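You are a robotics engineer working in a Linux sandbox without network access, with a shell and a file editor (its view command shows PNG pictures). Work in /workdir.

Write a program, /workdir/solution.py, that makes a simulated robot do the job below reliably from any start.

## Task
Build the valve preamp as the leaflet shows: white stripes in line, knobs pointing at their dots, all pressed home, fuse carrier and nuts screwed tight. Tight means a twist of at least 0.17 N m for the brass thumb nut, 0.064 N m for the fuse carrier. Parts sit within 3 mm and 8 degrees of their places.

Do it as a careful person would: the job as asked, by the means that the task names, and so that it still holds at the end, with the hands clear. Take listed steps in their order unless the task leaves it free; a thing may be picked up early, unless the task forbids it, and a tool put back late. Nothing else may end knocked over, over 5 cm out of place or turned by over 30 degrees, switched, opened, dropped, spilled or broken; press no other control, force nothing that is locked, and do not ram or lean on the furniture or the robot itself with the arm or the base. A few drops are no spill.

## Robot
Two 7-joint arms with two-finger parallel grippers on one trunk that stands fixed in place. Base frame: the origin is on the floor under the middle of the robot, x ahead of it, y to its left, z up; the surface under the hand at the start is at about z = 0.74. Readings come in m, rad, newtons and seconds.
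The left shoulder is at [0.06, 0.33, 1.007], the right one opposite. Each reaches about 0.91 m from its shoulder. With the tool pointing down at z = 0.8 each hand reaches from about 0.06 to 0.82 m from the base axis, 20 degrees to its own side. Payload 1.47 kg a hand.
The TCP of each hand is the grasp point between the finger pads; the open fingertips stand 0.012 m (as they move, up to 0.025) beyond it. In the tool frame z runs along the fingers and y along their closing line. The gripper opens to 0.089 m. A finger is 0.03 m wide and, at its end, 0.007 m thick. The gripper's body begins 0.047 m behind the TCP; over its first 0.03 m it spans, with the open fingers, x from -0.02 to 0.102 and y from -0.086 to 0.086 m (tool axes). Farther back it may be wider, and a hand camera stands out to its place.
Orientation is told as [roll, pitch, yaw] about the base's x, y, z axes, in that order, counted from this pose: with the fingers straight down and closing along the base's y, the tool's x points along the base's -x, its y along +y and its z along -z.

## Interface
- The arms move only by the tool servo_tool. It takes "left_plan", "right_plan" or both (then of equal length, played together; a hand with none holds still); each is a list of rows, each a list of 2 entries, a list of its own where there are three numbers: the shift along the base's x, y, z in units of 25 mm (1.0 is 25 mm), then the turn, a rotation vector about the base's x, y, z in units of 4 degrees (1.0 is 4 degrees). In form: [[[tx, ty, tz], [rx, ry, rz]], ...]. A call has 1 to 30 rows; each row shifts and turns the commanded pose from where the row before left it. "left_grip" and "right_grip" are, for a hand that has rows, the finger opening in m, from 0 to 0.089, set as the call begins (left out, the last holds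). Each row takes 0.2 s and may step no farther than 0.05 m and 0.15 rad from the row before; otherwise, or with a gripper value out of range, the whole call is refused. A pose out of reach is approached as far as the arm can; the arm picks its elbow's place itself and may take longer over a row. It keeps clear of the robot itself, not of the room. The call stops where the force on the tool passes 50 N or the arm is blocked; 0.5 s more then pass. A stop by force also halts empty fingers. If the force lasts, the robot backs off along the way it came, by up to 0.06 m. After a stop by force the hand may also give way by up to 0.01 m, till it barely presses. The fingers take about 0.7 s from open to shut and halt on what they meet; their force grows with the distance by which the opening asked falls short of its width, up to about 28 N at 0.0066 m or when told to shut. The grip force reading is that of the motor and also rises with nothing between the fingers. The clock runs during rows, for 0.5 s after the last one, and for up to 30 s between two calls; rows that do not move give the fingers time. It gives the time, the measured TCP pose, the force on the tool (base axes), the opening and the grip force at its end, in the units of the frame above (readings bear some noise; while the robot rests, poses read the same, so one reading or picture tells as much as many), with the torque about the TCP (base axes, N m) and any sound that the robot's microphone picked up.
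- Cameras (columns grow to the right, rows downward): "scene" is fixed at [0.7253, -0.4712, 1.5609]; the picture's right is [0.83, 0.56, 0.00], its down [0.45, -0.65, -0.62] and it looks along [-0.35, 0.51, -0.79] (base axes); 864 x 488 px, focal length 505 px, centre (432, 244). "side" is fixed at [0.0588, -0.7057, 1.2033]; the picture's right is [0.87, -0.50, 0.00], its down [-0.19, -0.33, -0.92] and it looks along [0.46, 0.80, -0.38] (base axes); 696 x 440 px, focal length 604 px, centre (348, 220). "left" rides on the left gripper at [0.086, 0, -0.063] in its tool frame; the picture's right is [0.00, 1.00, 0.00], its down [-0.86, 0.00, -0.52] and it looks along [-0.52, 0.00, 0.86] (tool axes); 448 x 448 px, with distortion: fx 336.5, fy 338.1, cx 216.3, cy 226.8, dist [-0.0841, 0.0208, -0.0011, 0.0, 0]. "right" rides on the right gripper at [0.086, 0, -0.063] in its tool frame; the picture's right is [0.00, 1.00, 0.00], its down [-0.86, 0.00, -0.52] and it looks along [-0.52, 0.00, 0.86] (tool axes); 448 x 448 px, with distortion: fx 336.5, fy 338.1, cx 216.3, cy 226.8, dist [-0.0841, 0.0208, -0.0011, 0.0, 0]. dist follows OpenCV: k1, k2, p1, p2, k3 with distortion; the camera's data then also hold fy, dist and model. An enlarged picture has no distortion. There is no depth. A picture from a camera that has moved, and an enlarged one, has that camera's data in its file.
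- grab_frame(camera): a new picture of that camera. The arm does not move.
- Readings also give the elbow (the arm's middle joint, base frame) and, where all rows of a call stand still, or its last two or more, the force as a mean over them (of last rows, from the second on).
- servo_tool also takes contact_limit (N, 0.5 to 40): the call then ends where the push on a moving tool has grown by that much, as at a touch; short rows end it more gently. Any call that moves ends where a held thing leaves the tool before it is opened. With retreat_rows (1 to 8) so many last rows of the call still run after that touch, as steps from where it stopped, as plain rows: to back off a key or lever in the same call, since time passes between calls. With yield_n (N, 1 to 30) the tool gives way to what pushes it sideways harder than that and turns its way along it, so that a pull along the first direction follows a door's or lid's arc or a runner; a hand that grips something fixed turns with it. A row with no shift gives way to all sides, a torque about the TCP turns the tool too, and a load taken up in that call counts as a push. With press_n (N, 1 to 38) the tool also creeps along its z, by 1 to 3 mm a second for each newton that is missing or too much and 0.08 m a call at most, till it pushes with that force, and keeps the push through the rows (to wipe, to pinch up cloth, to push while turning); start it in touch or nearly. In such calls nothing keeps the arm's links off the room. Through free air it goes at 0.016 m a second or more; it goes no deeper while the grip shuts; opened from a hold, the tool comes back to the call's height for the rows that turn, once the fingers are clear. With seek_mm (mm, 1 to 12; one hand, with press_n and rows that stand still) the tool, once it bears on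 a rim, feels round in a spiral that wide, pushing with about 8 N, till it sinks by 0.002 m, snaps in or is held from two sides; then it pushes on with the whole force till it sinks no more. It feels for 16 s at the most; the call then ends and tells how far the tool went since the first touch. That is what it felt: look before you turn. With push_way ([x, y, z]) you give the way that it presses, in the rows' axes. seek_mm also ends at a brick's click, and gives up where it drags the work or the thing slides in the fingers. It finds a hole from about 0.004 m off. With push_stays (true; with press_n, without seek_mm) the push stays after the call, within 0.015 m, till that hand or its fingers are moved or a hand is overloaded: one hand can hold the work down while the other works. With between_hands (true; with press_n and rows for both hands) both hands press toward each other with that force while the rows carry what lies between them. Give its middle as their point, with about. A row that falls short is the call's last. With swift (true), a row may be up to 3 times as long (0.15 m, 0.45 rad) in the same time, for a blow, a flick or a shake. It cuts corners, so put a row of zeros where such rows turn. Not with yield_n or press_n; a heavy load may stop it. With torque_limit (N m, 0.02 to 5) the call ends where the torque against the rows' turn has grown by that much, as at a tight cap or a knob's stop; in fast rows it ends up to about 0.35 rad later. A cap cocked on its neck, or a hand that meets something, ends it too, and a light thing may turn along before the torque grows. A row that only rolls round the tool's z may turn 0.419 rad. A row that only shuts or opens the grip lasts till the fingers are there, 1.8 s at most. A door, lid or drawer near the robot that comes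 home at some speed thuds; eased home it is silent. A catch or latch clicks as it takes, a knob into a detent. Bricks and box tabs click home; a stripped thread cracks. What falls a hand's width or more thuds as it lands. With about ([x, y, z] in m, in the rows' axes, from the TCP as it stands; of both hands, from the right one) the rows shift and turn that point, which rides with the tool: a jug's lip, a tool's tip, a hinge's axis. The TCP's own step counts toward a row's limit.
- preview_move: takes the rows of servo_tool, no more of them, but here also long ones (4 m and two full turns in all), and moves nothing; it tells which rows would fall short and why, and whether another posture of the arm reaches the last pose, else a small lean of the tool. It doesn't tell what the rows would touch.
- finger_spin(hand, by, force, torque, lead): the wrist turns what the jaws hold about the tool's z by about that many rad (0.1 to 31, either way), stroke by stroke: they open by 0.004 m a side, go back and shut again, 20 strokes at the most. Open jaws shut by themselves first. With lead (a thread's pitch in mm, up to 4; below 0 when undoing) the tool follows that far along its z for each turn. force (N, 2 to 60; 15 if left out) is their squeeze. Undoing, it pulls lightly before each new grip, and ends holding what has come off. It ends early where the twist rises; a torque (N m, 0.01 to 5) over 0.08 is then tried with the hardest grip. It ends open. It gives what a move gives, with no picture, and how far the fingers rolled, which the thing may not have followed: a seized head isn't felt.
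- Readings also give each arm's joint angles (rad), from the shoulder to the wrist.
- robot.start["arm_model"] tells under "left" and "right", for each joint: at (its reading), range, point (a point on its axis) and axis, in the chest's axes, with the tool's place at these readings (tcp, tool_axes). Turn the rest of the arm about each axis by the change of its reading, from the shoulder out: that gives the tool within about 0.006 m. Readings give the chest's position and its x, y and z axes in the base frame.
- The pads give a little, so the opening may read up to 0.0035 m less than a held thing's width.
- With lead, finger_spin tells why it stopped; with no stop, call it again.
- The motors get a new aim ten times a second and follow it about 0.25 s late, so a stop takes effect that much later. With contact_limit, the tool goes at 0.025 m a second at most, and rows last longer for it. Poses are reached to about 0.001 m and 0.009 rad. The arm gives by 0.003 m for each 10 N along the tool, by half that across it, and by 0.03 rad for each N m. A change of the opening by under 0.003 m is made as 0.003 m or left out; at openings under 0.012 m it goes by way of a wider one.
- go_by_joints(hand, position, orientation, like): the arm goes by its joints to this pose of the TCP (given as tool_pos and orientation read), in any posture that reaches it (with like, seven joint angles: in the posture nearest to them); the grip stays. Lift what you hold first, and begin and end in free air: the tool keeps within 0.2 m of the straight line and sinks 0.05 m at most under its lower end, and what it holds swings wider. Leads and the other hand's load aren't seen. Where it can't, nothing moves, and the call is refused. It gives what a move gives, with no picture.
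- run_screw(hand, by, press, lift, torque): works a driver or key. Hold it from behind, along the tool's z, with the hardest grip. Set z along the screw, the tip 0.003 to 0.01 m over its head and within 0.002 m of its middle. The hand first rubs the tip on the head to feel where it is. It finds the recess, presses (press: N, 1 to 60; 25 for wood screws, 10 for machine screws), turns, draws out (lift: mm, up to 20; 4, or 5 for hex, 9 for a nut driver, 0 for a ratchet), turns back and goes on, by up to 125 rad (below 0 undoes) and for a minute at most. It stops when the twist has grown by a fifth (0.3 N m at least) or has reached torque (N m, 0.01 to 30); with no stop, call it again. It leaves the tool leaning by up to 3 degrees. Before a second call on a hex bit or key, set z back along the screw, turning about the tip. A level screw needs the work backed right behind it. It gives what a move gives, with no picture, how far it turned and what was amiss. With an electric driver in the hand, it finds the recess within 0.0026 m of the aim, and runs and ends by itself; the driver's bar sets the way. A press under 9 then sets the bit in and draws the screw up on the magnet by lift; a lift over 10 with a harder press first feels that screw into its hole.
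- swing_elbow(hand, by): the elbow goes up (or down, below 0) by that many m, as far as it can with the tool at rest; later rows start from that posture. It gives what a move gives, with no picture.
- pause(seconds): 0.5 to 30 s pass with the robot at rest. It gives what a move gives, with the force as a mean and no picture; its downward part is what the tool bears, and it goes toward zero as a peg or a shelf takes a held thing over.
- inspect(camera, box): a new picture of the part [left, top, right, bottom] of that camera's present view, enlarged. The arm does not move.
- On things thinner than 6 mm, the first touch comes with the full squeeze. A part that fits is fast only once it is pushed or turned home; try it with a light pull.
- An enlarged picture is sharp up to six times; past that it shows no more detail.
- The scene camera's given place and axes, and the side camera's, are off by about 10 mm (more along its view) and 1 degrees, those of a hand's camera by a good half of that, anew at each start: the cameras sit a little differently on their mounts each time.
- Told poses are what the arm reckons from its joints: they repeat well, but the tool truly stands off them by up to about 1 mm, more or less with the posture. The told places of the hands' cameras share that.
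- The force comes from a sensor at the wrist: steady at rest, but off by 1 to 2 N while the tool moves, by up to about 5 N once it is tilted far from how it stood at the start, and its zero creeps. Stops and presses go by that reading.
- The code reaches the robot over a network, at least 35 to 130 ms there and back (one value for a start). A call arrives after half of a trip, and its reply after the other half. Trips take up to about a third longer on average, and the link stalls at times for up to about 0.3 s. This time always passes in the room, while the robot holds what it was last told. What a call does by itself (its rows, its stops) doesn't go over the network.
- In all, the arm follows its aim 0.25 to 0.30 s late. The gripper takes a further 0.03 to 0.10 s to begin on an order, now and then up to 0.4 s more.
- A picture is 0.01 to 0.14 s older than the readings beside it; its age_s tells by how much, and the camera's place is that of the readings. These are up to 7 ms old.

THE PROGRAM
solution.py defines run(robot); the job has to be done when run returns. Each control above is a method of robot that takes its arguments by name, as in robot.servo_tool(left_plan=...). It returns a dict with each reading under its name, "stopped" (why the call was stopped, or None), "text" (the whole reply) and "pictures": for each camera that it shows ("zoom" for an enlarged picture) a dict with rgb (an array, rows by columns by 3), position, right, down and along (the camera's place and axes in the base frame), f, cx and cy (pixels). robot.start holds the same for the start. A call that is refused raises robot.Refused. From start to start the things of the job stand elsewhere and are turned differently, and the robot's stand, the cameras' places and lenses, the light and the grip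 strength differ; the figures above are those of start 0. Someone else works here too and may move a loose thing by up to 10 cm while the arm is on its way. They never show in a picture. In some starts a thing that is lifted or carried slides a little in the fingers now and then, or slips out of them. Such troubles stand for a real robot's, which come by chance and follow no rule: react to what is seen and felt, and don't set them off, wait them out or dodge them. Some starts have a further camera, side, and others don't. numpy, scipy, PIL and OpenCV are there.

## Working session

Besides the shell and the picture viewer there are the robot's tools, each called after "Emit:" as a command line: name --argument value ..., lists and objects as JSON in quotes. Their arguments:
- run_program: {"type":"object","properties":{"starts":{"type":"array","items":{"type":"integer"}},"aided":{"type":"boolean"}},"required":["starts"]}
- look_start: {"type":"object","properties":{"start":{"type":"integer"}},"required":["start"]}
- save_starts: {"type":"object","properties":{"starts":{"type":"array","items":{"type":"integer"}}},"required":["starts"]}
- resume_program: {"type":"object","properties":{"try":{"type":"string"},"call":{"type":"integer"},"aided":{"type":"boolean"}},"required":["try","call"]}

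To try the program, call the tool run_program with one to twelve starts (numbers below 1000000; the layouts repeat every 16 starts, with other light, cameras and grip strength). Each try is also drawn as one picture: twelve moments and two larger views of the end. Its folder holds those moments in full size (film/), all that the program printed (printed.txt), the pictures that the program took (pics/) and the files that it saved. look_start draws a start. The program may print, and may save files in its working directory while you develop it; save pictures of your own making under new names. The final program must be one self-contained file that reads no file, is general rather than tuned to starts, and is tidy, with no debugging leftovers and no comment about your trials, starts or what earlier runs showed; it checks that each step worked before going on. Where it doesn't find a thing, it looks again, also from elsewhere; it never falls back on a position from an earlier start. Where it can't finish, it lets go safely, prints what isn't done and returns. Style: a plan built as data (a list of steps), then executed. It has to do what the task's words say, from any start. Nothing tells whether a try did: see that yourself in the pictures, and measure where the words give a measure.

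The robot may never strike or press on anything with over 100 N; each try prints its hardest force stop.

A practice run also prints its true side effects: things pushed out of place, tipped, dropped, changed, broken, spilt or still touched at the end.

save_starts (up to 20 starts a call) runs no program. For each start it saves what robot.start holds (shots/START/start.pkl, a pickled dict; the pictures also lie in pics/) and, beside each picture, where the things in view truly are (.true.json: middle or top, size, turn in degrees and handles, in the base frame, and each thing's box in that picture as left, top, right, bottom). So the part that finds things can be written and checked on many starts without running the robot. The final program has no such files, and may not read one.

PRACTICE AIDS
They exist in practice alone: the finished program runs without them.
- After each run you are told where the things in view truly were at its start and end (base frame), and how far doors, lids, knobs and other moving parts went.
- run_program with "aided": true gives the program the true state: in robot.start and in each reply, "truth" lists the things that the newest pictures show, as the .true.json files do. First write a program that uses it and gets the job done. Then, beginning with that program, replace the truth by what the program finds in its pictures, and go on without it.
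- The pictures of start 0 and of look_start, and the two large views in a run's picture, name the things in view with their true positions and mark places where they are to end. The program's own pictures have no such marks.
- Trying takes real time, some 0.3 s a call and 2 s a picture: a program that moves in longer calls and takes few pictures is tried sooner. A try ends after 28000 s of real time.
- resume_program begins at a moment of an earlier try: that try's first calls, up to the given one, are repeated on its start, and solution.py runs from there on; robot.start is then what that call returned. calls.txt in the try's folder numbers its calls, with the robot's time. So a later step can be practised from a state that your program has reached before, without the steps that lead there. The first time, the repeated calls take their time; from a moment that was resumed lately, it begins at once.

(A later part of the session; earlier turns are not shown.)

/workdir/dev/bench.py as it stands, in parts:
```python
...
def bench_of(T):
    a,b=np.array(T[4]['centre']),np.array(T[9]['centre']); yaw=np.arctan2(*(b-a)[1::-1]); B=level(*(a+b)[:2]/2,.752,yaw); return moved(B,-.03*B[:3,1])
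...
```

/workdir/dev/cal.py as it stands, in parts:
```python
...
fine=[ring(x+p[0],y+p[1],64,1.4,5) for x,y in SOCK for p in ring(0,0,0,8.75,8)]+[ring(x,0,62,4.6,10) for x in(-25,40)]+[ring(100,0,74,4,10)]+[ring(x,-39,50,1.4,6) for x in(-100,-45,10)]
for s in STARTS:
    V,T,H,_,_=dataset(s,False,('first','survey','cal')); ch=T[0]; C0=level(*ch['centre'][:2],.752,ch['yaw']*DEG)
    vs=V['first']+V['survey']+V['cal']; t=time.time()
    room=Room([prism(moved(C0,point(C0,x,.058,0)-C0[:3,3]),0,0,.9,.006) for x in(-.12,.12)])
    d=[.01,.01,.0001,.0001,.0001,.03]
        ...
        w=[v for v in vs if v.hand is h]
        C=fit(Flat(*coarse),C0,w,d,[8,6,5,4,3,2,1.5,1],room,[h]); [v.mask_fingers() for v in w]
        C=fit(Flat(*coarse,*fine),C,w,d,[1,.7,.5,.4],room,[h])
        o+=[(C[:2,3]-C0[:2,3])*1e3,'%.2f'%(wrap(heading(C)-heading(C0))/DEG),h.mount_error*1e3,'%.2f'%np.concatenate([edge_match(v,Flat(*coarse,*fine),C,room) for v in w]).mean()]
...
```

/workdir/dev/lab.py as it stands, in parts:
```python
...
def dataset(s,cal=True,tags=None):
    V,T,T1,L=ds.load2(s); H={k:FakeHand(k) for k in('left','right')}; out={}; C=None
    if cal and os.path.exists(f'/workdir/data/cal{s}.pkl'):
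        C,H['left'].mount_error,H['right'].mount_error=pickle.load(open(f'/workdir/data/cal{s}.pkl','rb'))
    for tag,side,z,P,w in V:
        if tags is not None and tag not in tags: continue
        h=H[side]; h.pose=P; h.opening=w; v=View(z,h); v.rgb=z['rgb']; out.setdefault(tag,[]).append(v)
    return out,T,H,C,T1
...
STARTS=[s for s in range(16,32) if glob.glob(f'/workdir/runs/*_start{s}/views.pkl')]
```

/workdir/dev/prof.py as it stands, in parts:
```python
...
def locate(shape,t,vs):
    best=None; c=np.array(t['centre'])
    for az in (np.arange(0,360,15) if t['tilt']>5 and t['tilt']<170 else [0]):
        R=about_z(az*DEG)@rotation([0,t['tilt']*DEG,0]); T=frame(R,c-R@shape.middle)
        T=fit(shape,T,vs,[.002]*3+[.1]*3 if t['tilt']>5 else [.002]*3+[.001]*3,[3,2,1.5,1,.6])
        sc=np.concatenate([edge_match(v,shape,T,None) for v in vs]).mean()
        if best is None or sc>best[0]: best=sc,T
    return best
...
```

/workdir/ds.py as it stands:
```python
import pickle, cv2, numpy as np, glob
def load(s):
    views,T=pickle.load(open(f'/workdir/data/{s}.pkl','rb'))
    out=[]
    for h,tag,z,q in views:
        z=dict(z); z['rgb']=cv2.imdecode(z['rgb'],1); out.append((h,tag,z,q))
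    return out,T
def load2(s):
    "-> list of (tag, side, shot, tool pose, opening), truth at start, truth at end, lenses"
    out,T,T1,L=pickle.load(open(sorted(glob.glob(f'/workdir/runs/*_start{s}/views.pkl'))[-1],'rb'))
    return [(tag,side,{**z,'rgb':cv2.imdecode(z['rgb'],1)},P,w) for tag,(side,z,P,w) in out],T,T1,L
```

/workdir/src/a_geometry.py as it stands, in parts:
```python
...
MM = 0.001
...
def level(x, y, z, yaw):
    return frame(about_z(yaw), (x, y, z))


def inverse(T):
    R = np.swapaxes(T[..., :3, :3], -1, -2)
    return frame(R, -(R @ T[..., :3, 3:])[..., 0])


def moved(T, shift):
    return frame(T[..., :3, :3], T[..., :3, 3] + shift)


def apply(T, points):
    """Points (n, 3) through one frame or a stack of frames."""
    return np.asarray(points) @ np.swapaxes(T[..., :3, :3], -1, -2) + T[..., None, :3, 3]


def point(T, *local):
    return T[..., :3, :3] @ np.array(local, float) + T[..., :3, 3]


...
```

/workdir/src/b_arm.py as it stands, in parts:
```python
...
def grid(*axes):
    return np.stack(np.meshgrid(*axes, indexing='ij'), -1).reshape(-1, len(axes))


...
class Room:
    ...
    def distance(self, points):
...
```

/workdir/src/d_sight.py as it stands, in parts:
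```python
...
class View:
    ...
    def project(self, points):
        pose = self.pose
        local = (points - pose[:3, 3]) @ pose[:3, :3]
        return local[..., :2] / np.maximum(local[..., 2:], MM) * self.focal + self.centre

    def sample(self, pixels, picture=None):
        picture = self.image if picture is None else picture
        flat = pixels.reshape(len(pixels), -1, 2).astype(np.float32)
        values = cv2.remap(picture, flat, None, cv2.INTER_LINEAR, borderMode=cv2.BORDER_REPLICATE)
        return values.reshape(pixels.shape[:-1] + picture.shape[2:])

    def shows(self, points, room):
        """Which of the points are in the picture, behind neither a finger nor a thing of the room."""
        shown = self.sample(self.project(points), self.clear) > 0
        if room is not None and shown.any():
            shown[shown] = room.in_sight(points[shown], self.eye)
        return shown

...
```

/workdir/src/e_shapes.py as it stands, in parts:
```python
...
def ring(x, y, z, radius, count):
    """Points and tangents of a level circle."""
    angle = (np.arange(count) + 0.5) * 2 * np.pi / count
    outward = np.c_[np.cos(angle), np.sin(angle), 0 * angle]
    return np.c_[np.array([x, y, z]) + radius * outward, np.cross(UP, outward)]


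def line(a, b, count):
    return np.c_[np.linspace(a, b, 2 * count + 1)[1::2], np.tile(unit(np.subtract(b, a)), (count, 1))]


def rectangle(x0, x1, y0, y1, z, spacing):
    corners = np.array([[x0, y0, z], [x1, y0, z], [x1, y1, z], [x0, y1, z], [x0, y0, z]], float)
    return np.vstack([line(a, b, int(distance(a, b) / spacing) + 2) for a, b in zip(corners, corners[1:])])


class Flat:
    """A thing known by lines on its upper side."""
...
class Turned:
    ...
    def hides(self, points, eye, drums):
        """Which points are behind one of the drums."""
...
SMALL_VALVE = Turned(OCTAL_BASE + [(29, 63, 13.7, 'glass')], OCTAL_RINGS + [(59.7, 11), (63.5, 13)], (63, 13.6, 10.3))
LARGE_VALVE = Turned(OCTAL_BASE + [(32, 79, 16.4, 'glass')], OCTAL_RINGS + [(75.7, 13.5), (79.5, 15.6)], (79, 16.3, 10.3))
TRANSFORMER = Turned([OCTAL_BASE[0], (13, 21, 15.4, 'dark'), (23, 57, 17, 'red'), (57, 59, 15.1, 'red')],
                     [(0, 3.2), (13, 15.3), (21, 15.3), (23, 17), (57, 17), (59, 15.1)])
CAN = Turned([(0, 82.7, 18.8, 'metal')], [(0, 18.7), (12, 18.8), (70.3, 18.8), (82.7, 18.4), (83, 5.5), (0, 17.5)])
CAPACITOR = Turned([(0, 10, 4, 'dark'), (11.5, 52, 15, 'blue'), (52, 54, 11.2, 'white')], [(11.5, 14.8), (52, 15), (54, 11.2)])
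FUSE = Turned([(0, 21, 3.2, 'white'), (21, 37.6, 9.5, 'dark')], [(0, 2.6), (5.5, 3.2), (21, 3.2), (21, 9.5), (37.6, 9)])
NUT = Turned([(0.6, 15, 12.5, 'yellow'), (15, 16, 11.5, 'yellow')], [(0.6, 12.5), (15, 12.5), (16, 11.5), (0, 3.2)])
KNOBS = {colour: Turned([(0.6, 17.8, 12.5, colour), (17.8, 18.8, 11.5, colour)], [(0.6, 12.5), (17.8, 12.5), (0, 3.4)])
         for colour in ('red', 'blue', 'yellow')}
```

View /workdir/v/a.png

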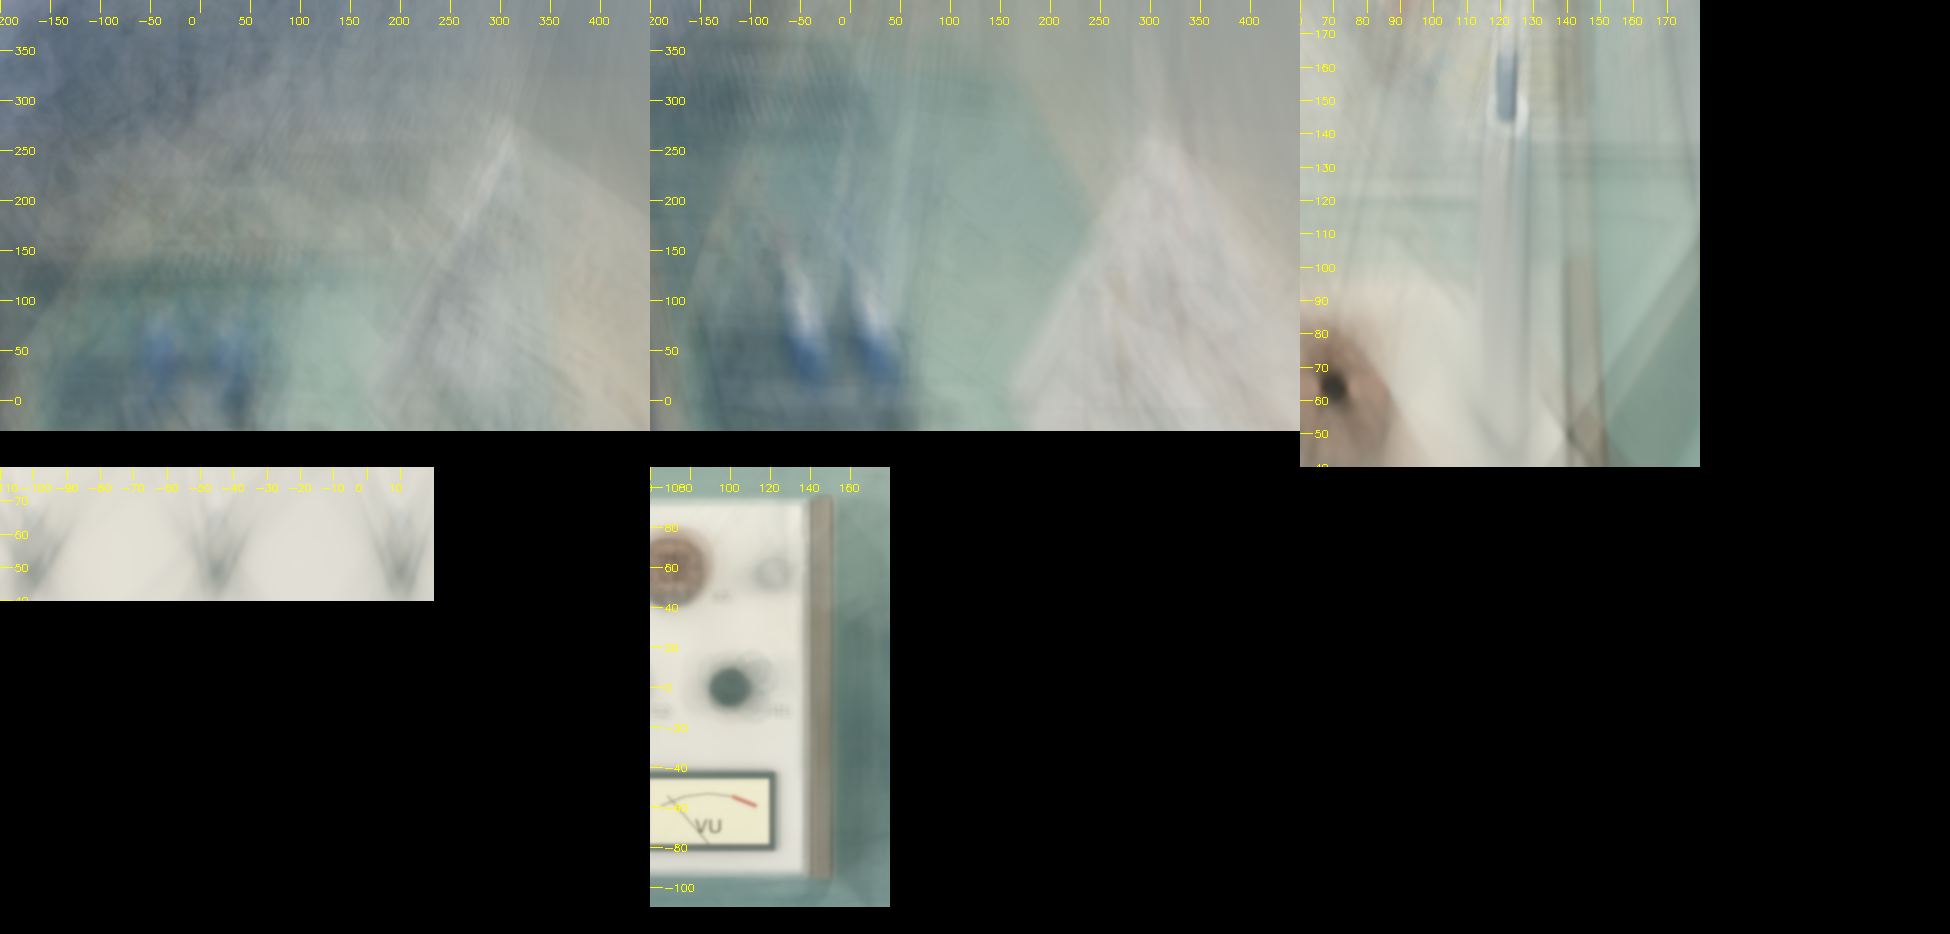

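```bash
cd /workdir/dev; cat > edges.py <<'E'
from lab import *
from bench import *
def scan(name,getF,tags,a,b,axis,rng,zs):
    # line a->b (mm, xy), moved along axis by rng, at heights zs: mean gradient
    acc=np.zeros((len(zs),len(rng)));n=0
    for s in DS:
        V,T,C=DS[s]; F=getF(T,C)
        L=np.linspace(a,b,12); P=np.zeros((len(zs),len(rng),12,3)); P[...,:2]=L; P[...,axis]=rng[None,:,None]; P[...,2]=zs[:,None,None]; P*=MM
        for v in sum([V.get(t,[]) for t in tags],[]):
            d=np.zeros(3); d[axis]=.0004; sh=P.shape[:3]
            u0,u1=[v.project(apply(F,(P+e).reshape(-1,3))).reshape(len(zs),-1,2) for e in(-d,d)]
            m=v.sample(u0,v.clear)
            if m.mean()>.9: acc+=np.minimum(distance(v.sample(u0),v.sample(u1)),.3).reshape(sh).mean(-1); n+=1
    mx=(ndimage.maximum_filter(acc,(9,9))==acc)&(acc>.5*acc.max())
    print(name,n,[(round(float(rng[j]),1),float(zs[i]),round(float(acc[i,j]/n),2)) for j,i in zip(*np.nonzero(mx.T))])
DS={}
for s in STARTS[:9]:
    if s==18: continue
    V,T,H,C,_=dataset(s,tags=['cal','survey']); DS[s]=V,T,C
ch=lambda T,C:C; R=lambda a,b:np.arange(a,b,.1); Z=lambda a,b:np.arange(a,b,.5)
tg=['cal','survey']
scan('vu left',ch,tg,(0,-48),(0,-75),0,R(48,60),Z(48,58)); scan('vu right',ch,tg,(0,-48),(0,-75),0,R(117,128),Z(48,58))
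scan('vu back',ch,tg,(60,0),(115,0),1,R(-48,-38),Z(48,58)); scan('vu front',ch,tg,(60,0),(115,0),1,R(-85,-75),Z(48,58))
scan('plate front',ch,tg,(-100,0),(100,0),1,R(-99,-90),Z(44,56)); scan('plate back',ch,tg,(-100,0),(100,0),1,R(90,99),Z(44,56))
scan('cheek+',ch,tg,(0,-80),(0,30),0,R(135,156),Z(44,58)); scan('cheek-',ch,tg,(0,-80),(0,30),0,R(-156,-135),Z(44,58))
be=lambda T,C:bench_of(T)
scan('vrack',be,tg,(0,-135),(0,-70),0,R(-252,-188),Z(8,22));scan('vrack end',be,tg,(-240,0),(-200,0),1,R(-146,-134),Z(8,22));scan('vrack end',be,tg,(-240,0),(-200,0),1,R(124,136),Z(8,22))
scan('crack',be,tg,(0,-135),(0,-70),0,R(188,252),Z(18,30));scan('crack end',be,tg,(200,0),(240,0),1,R(-146,-134),Z(18,30));scan('crack end',be,tg,(200,0),(240,0),1,R(54,66),Z(18,30))
scan('mat',be,tg,(0,-100),(0,50),0,R(390,406),Z(-6,6));scan('mat',be,tg,(-150,0),(150,0),1,R(-176,-160),Z(-6,6));scan('leaf',be,tg,(-150,0),(150,0),1,R(155,172),Z(-4,10))
scan('guard',be,tg,(0,-60),(0,60),0,R(335,385),Z(12,24));scan('guard end',be,tg,(345,0),(375,0),1,R(-142,-130),Z(12,24));scan('bars',be,tg,(350,0),(370,0),1,R(-18,18),Z(12,24))
E
python3 edges.py
```

```text
vu left 104 [(54.7, 52.0, 0.23), (58.9, 54.5, 0.24)]
vu right 57 [(119.3, 54.5, 0.26), (120.8, 56.0, 0.2), (122.5, 50.0, 0.23), (123.5, 52.0, 0.23)]
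vu back 92 [(-45.6, 54.0, 0.26), (-43.7, 57.5, 0.21), (-43.6, 48.0, 0.19), (-41.8, 51.5, 0.23)]
vu front 60 [(-81.9, 52.5, 0.26), (-81.5, 48.5, 0.23), (-78.0, 54.5, 0.26)]
plate front 34 [(-94.6, 48.5, 0.16)]
plate back 35 [(94.7, 48.5, 0.14)]
cheek+ 35 [(139.5, 49.5, 0.27), (142.0, 46.0, 0.2)]
cheek- 34 [(-141.8, 45.5, 0.18), (-139.2, 49.0, 0.26)]
vrack 35 [(-246.5, 8.0, 0.08), (-244.2, 16.0, 0.09), (-194.2, 16.0, 0.1), (-192.6, 12.5, 0.08), (-191.8, 17.5, 0.06)]
vrack end 37 [(-143.1, 20.0, 0.04), (-142.7, 11.5, 0.05), (-140.3, 17.5, 0.06)]
vrack end 46 [(124.8, 21.5, 0.03), (129.1, 16.0, 0.05), (132.2, 11.5, 0.04)]
crack 36 [(191.3, 29.5, 0.06), (192.8, 18.5, 0.07), (195.4, 24.0, 0.09), (245.3, 24.0, 0.08), (247.1, 29.5, 0.06), (250.8, 18.0, 0.06)]
crack end 35 [(-145.2, 25.5, 0.04), (-143.6, 18.5, 0.05), (-141.0, 22.5, 0.06)]
crack end 43 [(60.1, 23.0, 0.08), (61.6, 29.5, 0.04)]
mat 5 [(396.9, 1.0, 0.07), (397.0, -5.5, 0.08), (398.5, 4.5, 0.05), (398.8, -2.0, 0.06), (400.6, -4.5, 0.04)]
mat 5 [(-172.2, 5.5, 0.06), (-172.0, -0.5, 0.06), (-170.0, 5.5, 0.07), (-167.9, 5.5, 0.05)]
leaf 4 [(158.8, 9.5, 0.2), (159.8, 4.5, 0.21), (160.4, 1.0, 0.21), (161.3, -3.5, 0.21)]
guard 12 [(335.0, 13.0, 0.06), (337.1, 23.5, 0.05), (340.1, 18.5, 0.07), (347.2, 18.0, 0.05), (373.3, 19.0, 0.05), (376.3, 23.5, 0.08), (379.4, 19.0, 0.09), (381.3, 23.5, 0.05), (382.9, 21.0, 0.05)]
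guard end 25 [(-140.2, 12.0, 0.08), (-138.6, 23.5, 0.05), (-137.3, 16.5, 0.07), (-135.4, 19.5, 0.07)]
bars 32 [(-17.2, 12.0, 0.06), (-15.2, 19.0, 0.09), (-13.6, 23.5, 0.09), (-12.5, 12.0, 0.07), (-10.5, 18.5, 0.09), (-5.1, 12.0, 0.05), (-3.2, 18.5, 0.09), (-1.7, 23.5, 0.09), (-0.4, 12.0, 0.07), (1.5, 18.5, 0.09), (7.1, 12.0, 0.05), (8.8, 19.0, 0.09), (10.2, 23.5, 0.09), (11.8, 12.0, 0.07), (13.5, 18.5, 0.09), (17.9, 23.5, 0.05)]
```

```bash
cd /workdir; cat >> src/e_shapes.py <<'E'

OCTAL_SOCKETS = [(-70, 58), (0, 58), (70, 58), (-90, 0)]
CHASSIS_LINES = [
    *[ring(x, y, 64, 16.3, 20) for x, y in OCTAL_SOCKETS],
    *[ring(x, 0, 62, 14.7, 20) for x in (-25, 40)],
    ring(100, 0, 74, 8.8, 12),
    rectangle(59, 119.2, -78, -45.6, 54.3, 8),
    rectangle(-139.4, 139.4, -94.6, 94.6, 49, 20)]
CHASSIS = Flat(*CHASSIS_LINES)
CHASSIS_DETAIL = Flat(
    *CHASSIS_LINES,
    *[ring(x + dx, y + dy, 64, 1.4, 5) for x, y in OCTAL_SOCKETS for dx, dy in ring(0, 0, 0, 8.75, 8)[:, :2]],
    *[ring(x, 0, 62, 4.6, 10) for x in (-25, 40)],
    *[ring(x, -39, 50, 1.4, 6) for x in (-100, -45, 10)],
    ring(100, 0, 74, 4, 10))
GUARD = Flat(rectangle(-136, 136, -20, 20, 8, 12), *[ring(x, 0, 8, 4, 8) for x in (-122, 122)],
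             *[line((x + dx, -13, 8.5), (x + dx, 13, 8.5), 2) for x in range(-96, 97, 12) for dx in (-2.35, 2.35)])

# The mat with what is fixed on it: two racks (x, y, half length, top) and the leaflet's stand.
RACKS = [(-220, -5, 135, 16), (220, -40, 100, 24)]
RACK_HOLES = [(-220, y, 16) for y in (-110, -40, 30, 100)] + [(220, y, 24) for y in (-110, -40, 30)]
BENCH = Flat(rectangle(-397, 397, -167, 357, 0, 25), line((-210, 160, 3), (210, 160, 3), 20),
             *[rectangle(x - 25, x + 25, y - half, y + half, top, 12) for x, y, half, top in RACKS])
E
cd dev; cat >> lab.py <<'E'
def shape_of(name):
    for k,v in (('small v',SMALL_VALVE),('large v',LARGE_VALVE),('transformer',TRANSFORMER),('screening',CAN),('capacitor',CAPACITOR),('fuse',FUSE),('nut',NUT),*[(c+' pointer',KNOBS[c]) for c in KNOBS]):
        if k in name: return v
def bench_of(T):
    a,b=np.array(T[4]['centre']),np.array(T[9]['centre']); yaw=np.arctan2(*(b-a)[1::-1]); B=level(*(a+b)[:2]/2,.752,yaw); return moved(B,-.03*B[:3,1])
def gt(s): return pickle.load(open(f'/workdir/data/gt{s}.pkl','rb'))
E
python3 - <<'E'
s=open('/workdir/dev/cal.py').read()
a=s.index("SOCK="); b=s.index("for s in STARTS")
s=s[:a]+s[b:]; s=s.replace("Flat(*coarse,*fine)","CHASSIS_DETAIL").replace("Flat(*coarse)","CHASSIS").replace("for s in STARTS:","for s in [int(a) for a in sys.argv[1:]] or STARTS:").replace("(-.12,.12)","(-.122,.122)")
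open('/workdir/dev/cal.py','w').write(s)
E
python3 cal.py | cut -c1-200
cat > mkgt.py <<'E'
from lab import *
from prof import locate
for s in [int(a) for a in sys.argv[1:]]:
    V,T,H,C,T1=dataset(s); G={}; o=[]
    for k,t in enumerate(T):
        sh=shape_of(t['name'])
        if sh is None: continue
        t1=min([u for u in T1 if u['name']==t['name']] or [t],key=lambda u:distance(u['centre'],t['centre'])); t=t1 if distance(t1['centre'],t['centre'])<.02 else t
        vs=V.get(k,[])+[v for v in V['survey']+V['first'] if v.shows(np.array([t['centre']]),None)[0]][:6]
        sc,P=locate(sh,t,vs); G[k]=P; e=point(P,*sh.middle)-t['centre']
        o.append('%s %.2f%s'%(t['name'].split()[-1][:3],sc,'' if np.abs(e).max()<.0025 else e*1e3))
    pickle.dump(G,open(f'/workdir/data/gt{s}.pkl','wb')); print(s,*o)
E
export OMP_NUM_THREADS=1 OPENBLAS_NUM_THREADS=1; (python3 mkgt.py 16 17 18 19 20 21 22 & python3 mkgt.py 23 24 25 26 27 28; wait)
```

```text
16 [-1.78  0.16] -0.36 [ -1.     2.2    7.9    0.23  -6.88 -13.7    0.48] 0.96 [-1.41 -0.27] -0.47 [  0.45  -1.12   0.7    4.83 -12.93   1.07   0.81] 0.94
17 [1.04 0.81] 0.33 [-0.11  2.54 -0.34  3.22  1.85  1.38 -2.18] 0.96 [0.26 0.46] 0.39 [-2.13 -1.43 -3.74  2.29 -3.35  6.39 -2.83] 0.94
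18 [ 2.48 -0.35] -0.30 [-0.96  2.32  0.19 -7.4   1.95  6.67 -0.45] 0.96 [-0.55 -0.82] -0.28 [-1.89  0.46  0.7   6.26  2.46  7.26  1.74] 0.95
19 [-1.6  -0.67] -0.46 [-3.3   3.2   5.69 -8.68 -8.51  1.27  2.95] 0.94 [-0.64 -0.58] -0.49 [-1.28  1.78  0.86 -0.   -4.71  2.48 -4.55] 0.95
20 [ 0.07 -0.94] -0.45 [-7.52  3.59 10.02  1.98 -3.99 -2.39 -0.  ] 0.96 [ 0.17 -0.89] -0.49 [  1.49  -3.04  -5.16   5.42  -6.32 -10.53   4.7 ] 0.94
21 [-0.73  0.31] 0.52 [ 1.69  1.62  2.2   0.96  9.49 -4.34 -3.87] 0.95 [-0.37  1.55] 0.55 [ 0.89  2.06  0.38 -2.35 -8.2  -1.74  0.65] 0.93
22 [-0.16 -0.23] -0.12 [-1.7   4.24 -5.2   0.24 -1.18 -0.5   2.84] 0.92 [0.24 0.41] -0.22 [ 2.   -3.76 -4.21 12.38 -6.11 -7.61  8.91] 0.93
23 [-0.54 -1.25] 0.41 [ 7.    3.6  -8.77  2.17 -1.39 -4.78  3.09] 0.96 [-0.14 -0.35] 0.42 [-1.87  1.76  5.53 -9.66  0.21 -4.81  0.37] 0.94
24 [ 1.15 -1.58] -0.37 [ 0.35  0.78  0.4   5.12 -8.03 -0.3  -9.38] 0.89 [-0.71 -1.22] -0.40 [ 0.85  5.92  6.5  -2.64 -2.58 -7.54  0.49] 0.94
25 [ 0.22 -0.36] -0.39 [ 4.93  0.71 -8.93  8.02 -4.15 -3.58 -5.05] 0.97 [-0.44 -0.29] -0.52 [ -0.82   0.42 -12.51  -2.37  10.33  -3.3    2.82] 0.95
26 [-0.24  1.25] -0.14 [ 9.06  1.81 -9.35 -7.89  4.06  5.15 11.55] 0.94 [0.33 0.66] -0.25 [  3.49  -0.68   2.21   2.69  -3.39 -10.59  -1.05] 0.96
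27 [-2.3  -0.14] 0.21 [ 5.53  2.   -9.58  1.35 -7.79 -8.76 -2.21] 0.94 [0.42 0.37] 0.18 [ -1.7    0.31   6.04 -12.04  13.98   2.15  -0.78] 0.95
28 [1.17 0.89] 0.40 [-7.86 -5.2   2.77  4.68 -1.28 10.91 -6.62] 0.91 [1.13 0.04] 0.17 [  1.04  -0.21   4.41 -16.6    4.86   7.36   0.61] 0.93
16 val 0.74 val 0.74 val 0.73 tra 0.77 cap 0.91 can 0.72 nut 0.91 cap 0.92 can 0.76 nut 0.92 car 0.75 kno 0.91 kno 0.86 kno 0.87
17 val 0.73 val 0.75 val 0.76 tra 0.77 cap 0.89 can 0.75 nut 0.93 cap 0.91 can 0.77 nut 0.94 car 0.71 kno 0.90 kno 0.92 kno 0.89
18 val 0.74[2.58 0.12 0.09] val 0.64 val 0.73 tra 0.68 cap 0.86 can 0.71 nut 0.93[ 2.79 -0.08 -0.13] cap 0.87 can 0.60 nut 0.94[ 2.63 -0.19 -0.42] car 0.74 kno 0.87 kno 0.85 kno 0.87
19 val 0.66 val 0.75 val 0.76 tra 0.73 cap 0.91 can 0.75 nut 0.90 cap 0.90 can 0.72 nut 0.92 car 0.67 kno 0.88 kno 0.71 kno 0.88
20 val 0.78 val 0.74 val 0.75 tra 0.73 cap 0.86 can 0.70 nut 0.91 cap 0.88 can 0.75 nut 0.94 car 0.73 kno 0.90 kno 0.89 kno 0.88
21 val 0.73 val 0.73 val 0.73 tra 0.71 cap 0.90 can 0.71 nut 0.91 cap 0.90 can 0.73 nut 0.90 car 0.69 kno 0.84 kno 0.74 kno 0.84
22 val 0.63 val 0.67 val 0.65 tra 0.66 cap 0.87 can 0.63 nut 0.89 cap 0.87 can 0.68 nut 0.90 car 0.80 kno 0.89 kno 0.89 kno 0.88
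23 val 0.77 val 0.73 val 0.77 tra 0.78 cap 0.90 can 0.74 nut 0.89 cap 0.90 can 0.74 nut 0.94 car 0.78 kno 0.82 kno 0.85 kno 0.90
24 val 0.52[2.29 0.62 3.02] val 0.66 val 0.67 tra 0.71 cap 0.89 can 0.66 nut 0.88 cap 0.89 can 0.70 nut 0.88 car 0.66 kno 0.88 kno 0.85 kno 0.89
25 val 0.70 val 0.75 val 0.77 tra 0.79 cap 0.91 can 0.65 nut 0.94 cap 0.92 can 0.76 nut 0.94 car 0.76 kno 0.86 kno 0.90 kno 0.91
26 val 0.71 val 0.71 val 0.72 tra 0.77 cap 0.90 can 0.71 nut 0.91 cap 0.91 can 0.69 nut 0.94 car 0.84 kno 0.91 kno 0.93 kno 0.91
27 val 0.75 val 0.71[-2.74 -0.59  0.27] val 0.77 tra 0.75 cap 0.89 can 0.72 nut 0.88 cap 0.92 can 0.77 nut 0.92 car 0.67 kno 0.89 kno 0.90 kno 0.91
28 val 0.67 val 0.68 val 0.67 tra 0.72 cap 0.88 can 0.70 nut 0.88 cap 0.89 can 0.65 nut 0.92 car 0.63 kno 0.86 kno 0.89 kno 0.89
```

```bash
cd /workdir/dev; cat > col.py <<'E'
from lab import *
A={}
def feat(c): return np.c_[np.log(c[:,0]/c[:,1]),np.log(c[:,2]/c[:,1]),c.max(1)]
for s in STARTS:
    V,T,H,C,_=dataset(s,tags=['survey']); G=gt(s); B=bench_of(T); o=[]
    for v in V['survey']:
        def add(n,P):
            m=v.shows(P,None)
            if m.any(): f=feat(v.sample(v.project(P[m]))); A.setdefault(n,[]).append(f); return f
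        add('mat',apply(B,grid(np.linspace(-.39,.39,30),np.r_[np.linspace(-.16,-.145,3),.145,.15],[0])))
        add('table',apply(B,grid([-.44,-.42,.42,.44],np.linspace(-.15,.1,10),[-.012])))
        add('rack',apply(B,grid([-.24,-.2,.2,.24],np.linspace(-.13,-.08,5),[.02])))
        add('plate',apply(C,grid(np.linspace(-.1,.1,8),[-.025,.088],[.05])))
        for k,P in G.items():
            sh=shape_of(T[k]['name'])
            for (lo,hi,r),c in zip(sh.drums,sh.colours):
                if hi-lo<.005 or r<.005 and c=='dark': continue
                L=np.array([[x,y,z] for z in(lo*.7+hi*.3,lo*.3+hi*.7) for x,y in((0,0),(r/2,0),(-r/2,0),(0,r/2),(0,-r/2))])
                oth=np.array([d for d in sh.drums if d[0]!=lo]).reshape(-1,3); L=L[~sh.hides(L,point(inverse(P),*v.eye),oth[oth[:,1]-oth[:,0]>.005])]
                if len(L): add(T[k]['name'].split()[-1]+' '+c+(' L' if 'large' in T[k]['name'] else ''),apply(P,L))
    print(s,end=' ')
print()
for n,f in A.items():
    f=np.vstack(f); print('%-20s'%n,*[np.percentile(f[:,i],[5,25,50,75,95]) for i in range(3)])
E
python3 col.py
```

```text
16 17 18 19 20 21 22 23 24 25 26 27 28 
mat                  [-0.32 -0.22 -0.16 -0.12 -0.05] [-0.11 -0.07 -0.04 -0.01  0.03] [0.49 0.6  0.67 0.74 0.83]
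plate                [-0.01  0.    0.01  0.02  0.04] [-0.09 -0.07 -0.05 -0.04 -0.01] [0.78 0.87 0.92 0.97 1.  ]
table                [-0.04  0.02  0.04  0.05  0.08] [-0.15 -0.12 -0.1  -0.08 -0.05] [0.61 0.73 0.8  0.86 0.96]
rack                 [-0.31 -0.26 -0.22 -0.17 -0.1 ] [0.01 0.04 0.06 0.08 0.11] [0.41 0.46 0.51 0.55 0.62]
valve glass          [-0.43 -0.26 -0.16 -0.08 -0.  ] [-0.07 -0.04 -0.02  0.02  0.1 ] [0.33 0.44 0.52 0.6  0.82]
nut yellow           [-0.    0.    0.06  0.11  0.13] [-0.59 -0.51 -0.46 -0.24 -0.01] [0.5  0.64 0.89 0.99 1.  ]
valve dark           [-0.44 -0.36 -0.26 -0.14 -0.  ] [-0.12 -0.08 -0.05 -0.01  0.03] [0.22 0.29 0.37 0.5  0.79]
valve glass L        [-0.43 -0.26 -0.1  -0.02  0.01] [-0.08 -0.05 -0.01  0.02  0.07] [0.3  0.42 0.54 0.66 1.  ]
transformer dark     [-0.42 -0.32 -0.2  -0.05  0.65] [-0.13 -0.07 -0.03  0.02  0.11] [0.21 0.29 0.36 0.52 0.71]
transformer red      [0.42 0.49 0.62 0.71 0.78] [-0.15 -0.11 -0.08 -0.05  0.  ] [0.51 0.64 0.73 0.82 0.93]
can metal            [-0.17 -0.07 -0.01 -0.    0.01] [-0.07 -0.04 -0.01  0.    0.04] [0.54 0.65 0.81 0.99 1.  ]
capacitor blue       [-0.75 -0.59 -0.12 -0.    0.01] [-0.07 -0.    0.16  0.36  0.48] [0.46 0.66 0.83 0.98 1.  ]
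carrier white        [-0.1  -0.05 -0.02 -0.    0.02] [-0.05 -0.    0.02  0.03  0.06] [0.51 0.69 0.76 0.84 0.96]
carrier dark         [-0.44 -0.37 -0.29 -0.18 -0.04] [-0.14 -0.05 -0.    0.05  0.1 ] [0.23 0.28 0.34 0.44 0.61]
knob yellow          [0.01 0.06 0.09 0.1  0.18] [-0.74 -0.65 -0.56 -0.33 -0.13] [0.64 0.79 0.86 0.92 1.  ]
knob red             [0.16 0.33 0.45 0.52 0.63] [-0.15 -0.09 -0.06 -0.04  0.  ] [0.65 0.76 0.84 0.89 0.99]
knob blue            [-0.6  -0.38 -0.29 -0.13 -0.02] [0.04 0.16 0.24 0.27 0.32] [0.7  0.79 0.88 0.95 1.  ]
valve dark L         [-0.05 -0.03 -0.01  0.    0.02] [-0.2  -0.14 -0.11 -0.07 -0.06] [0.28 0.31 0.33 0.36 0.37]
```

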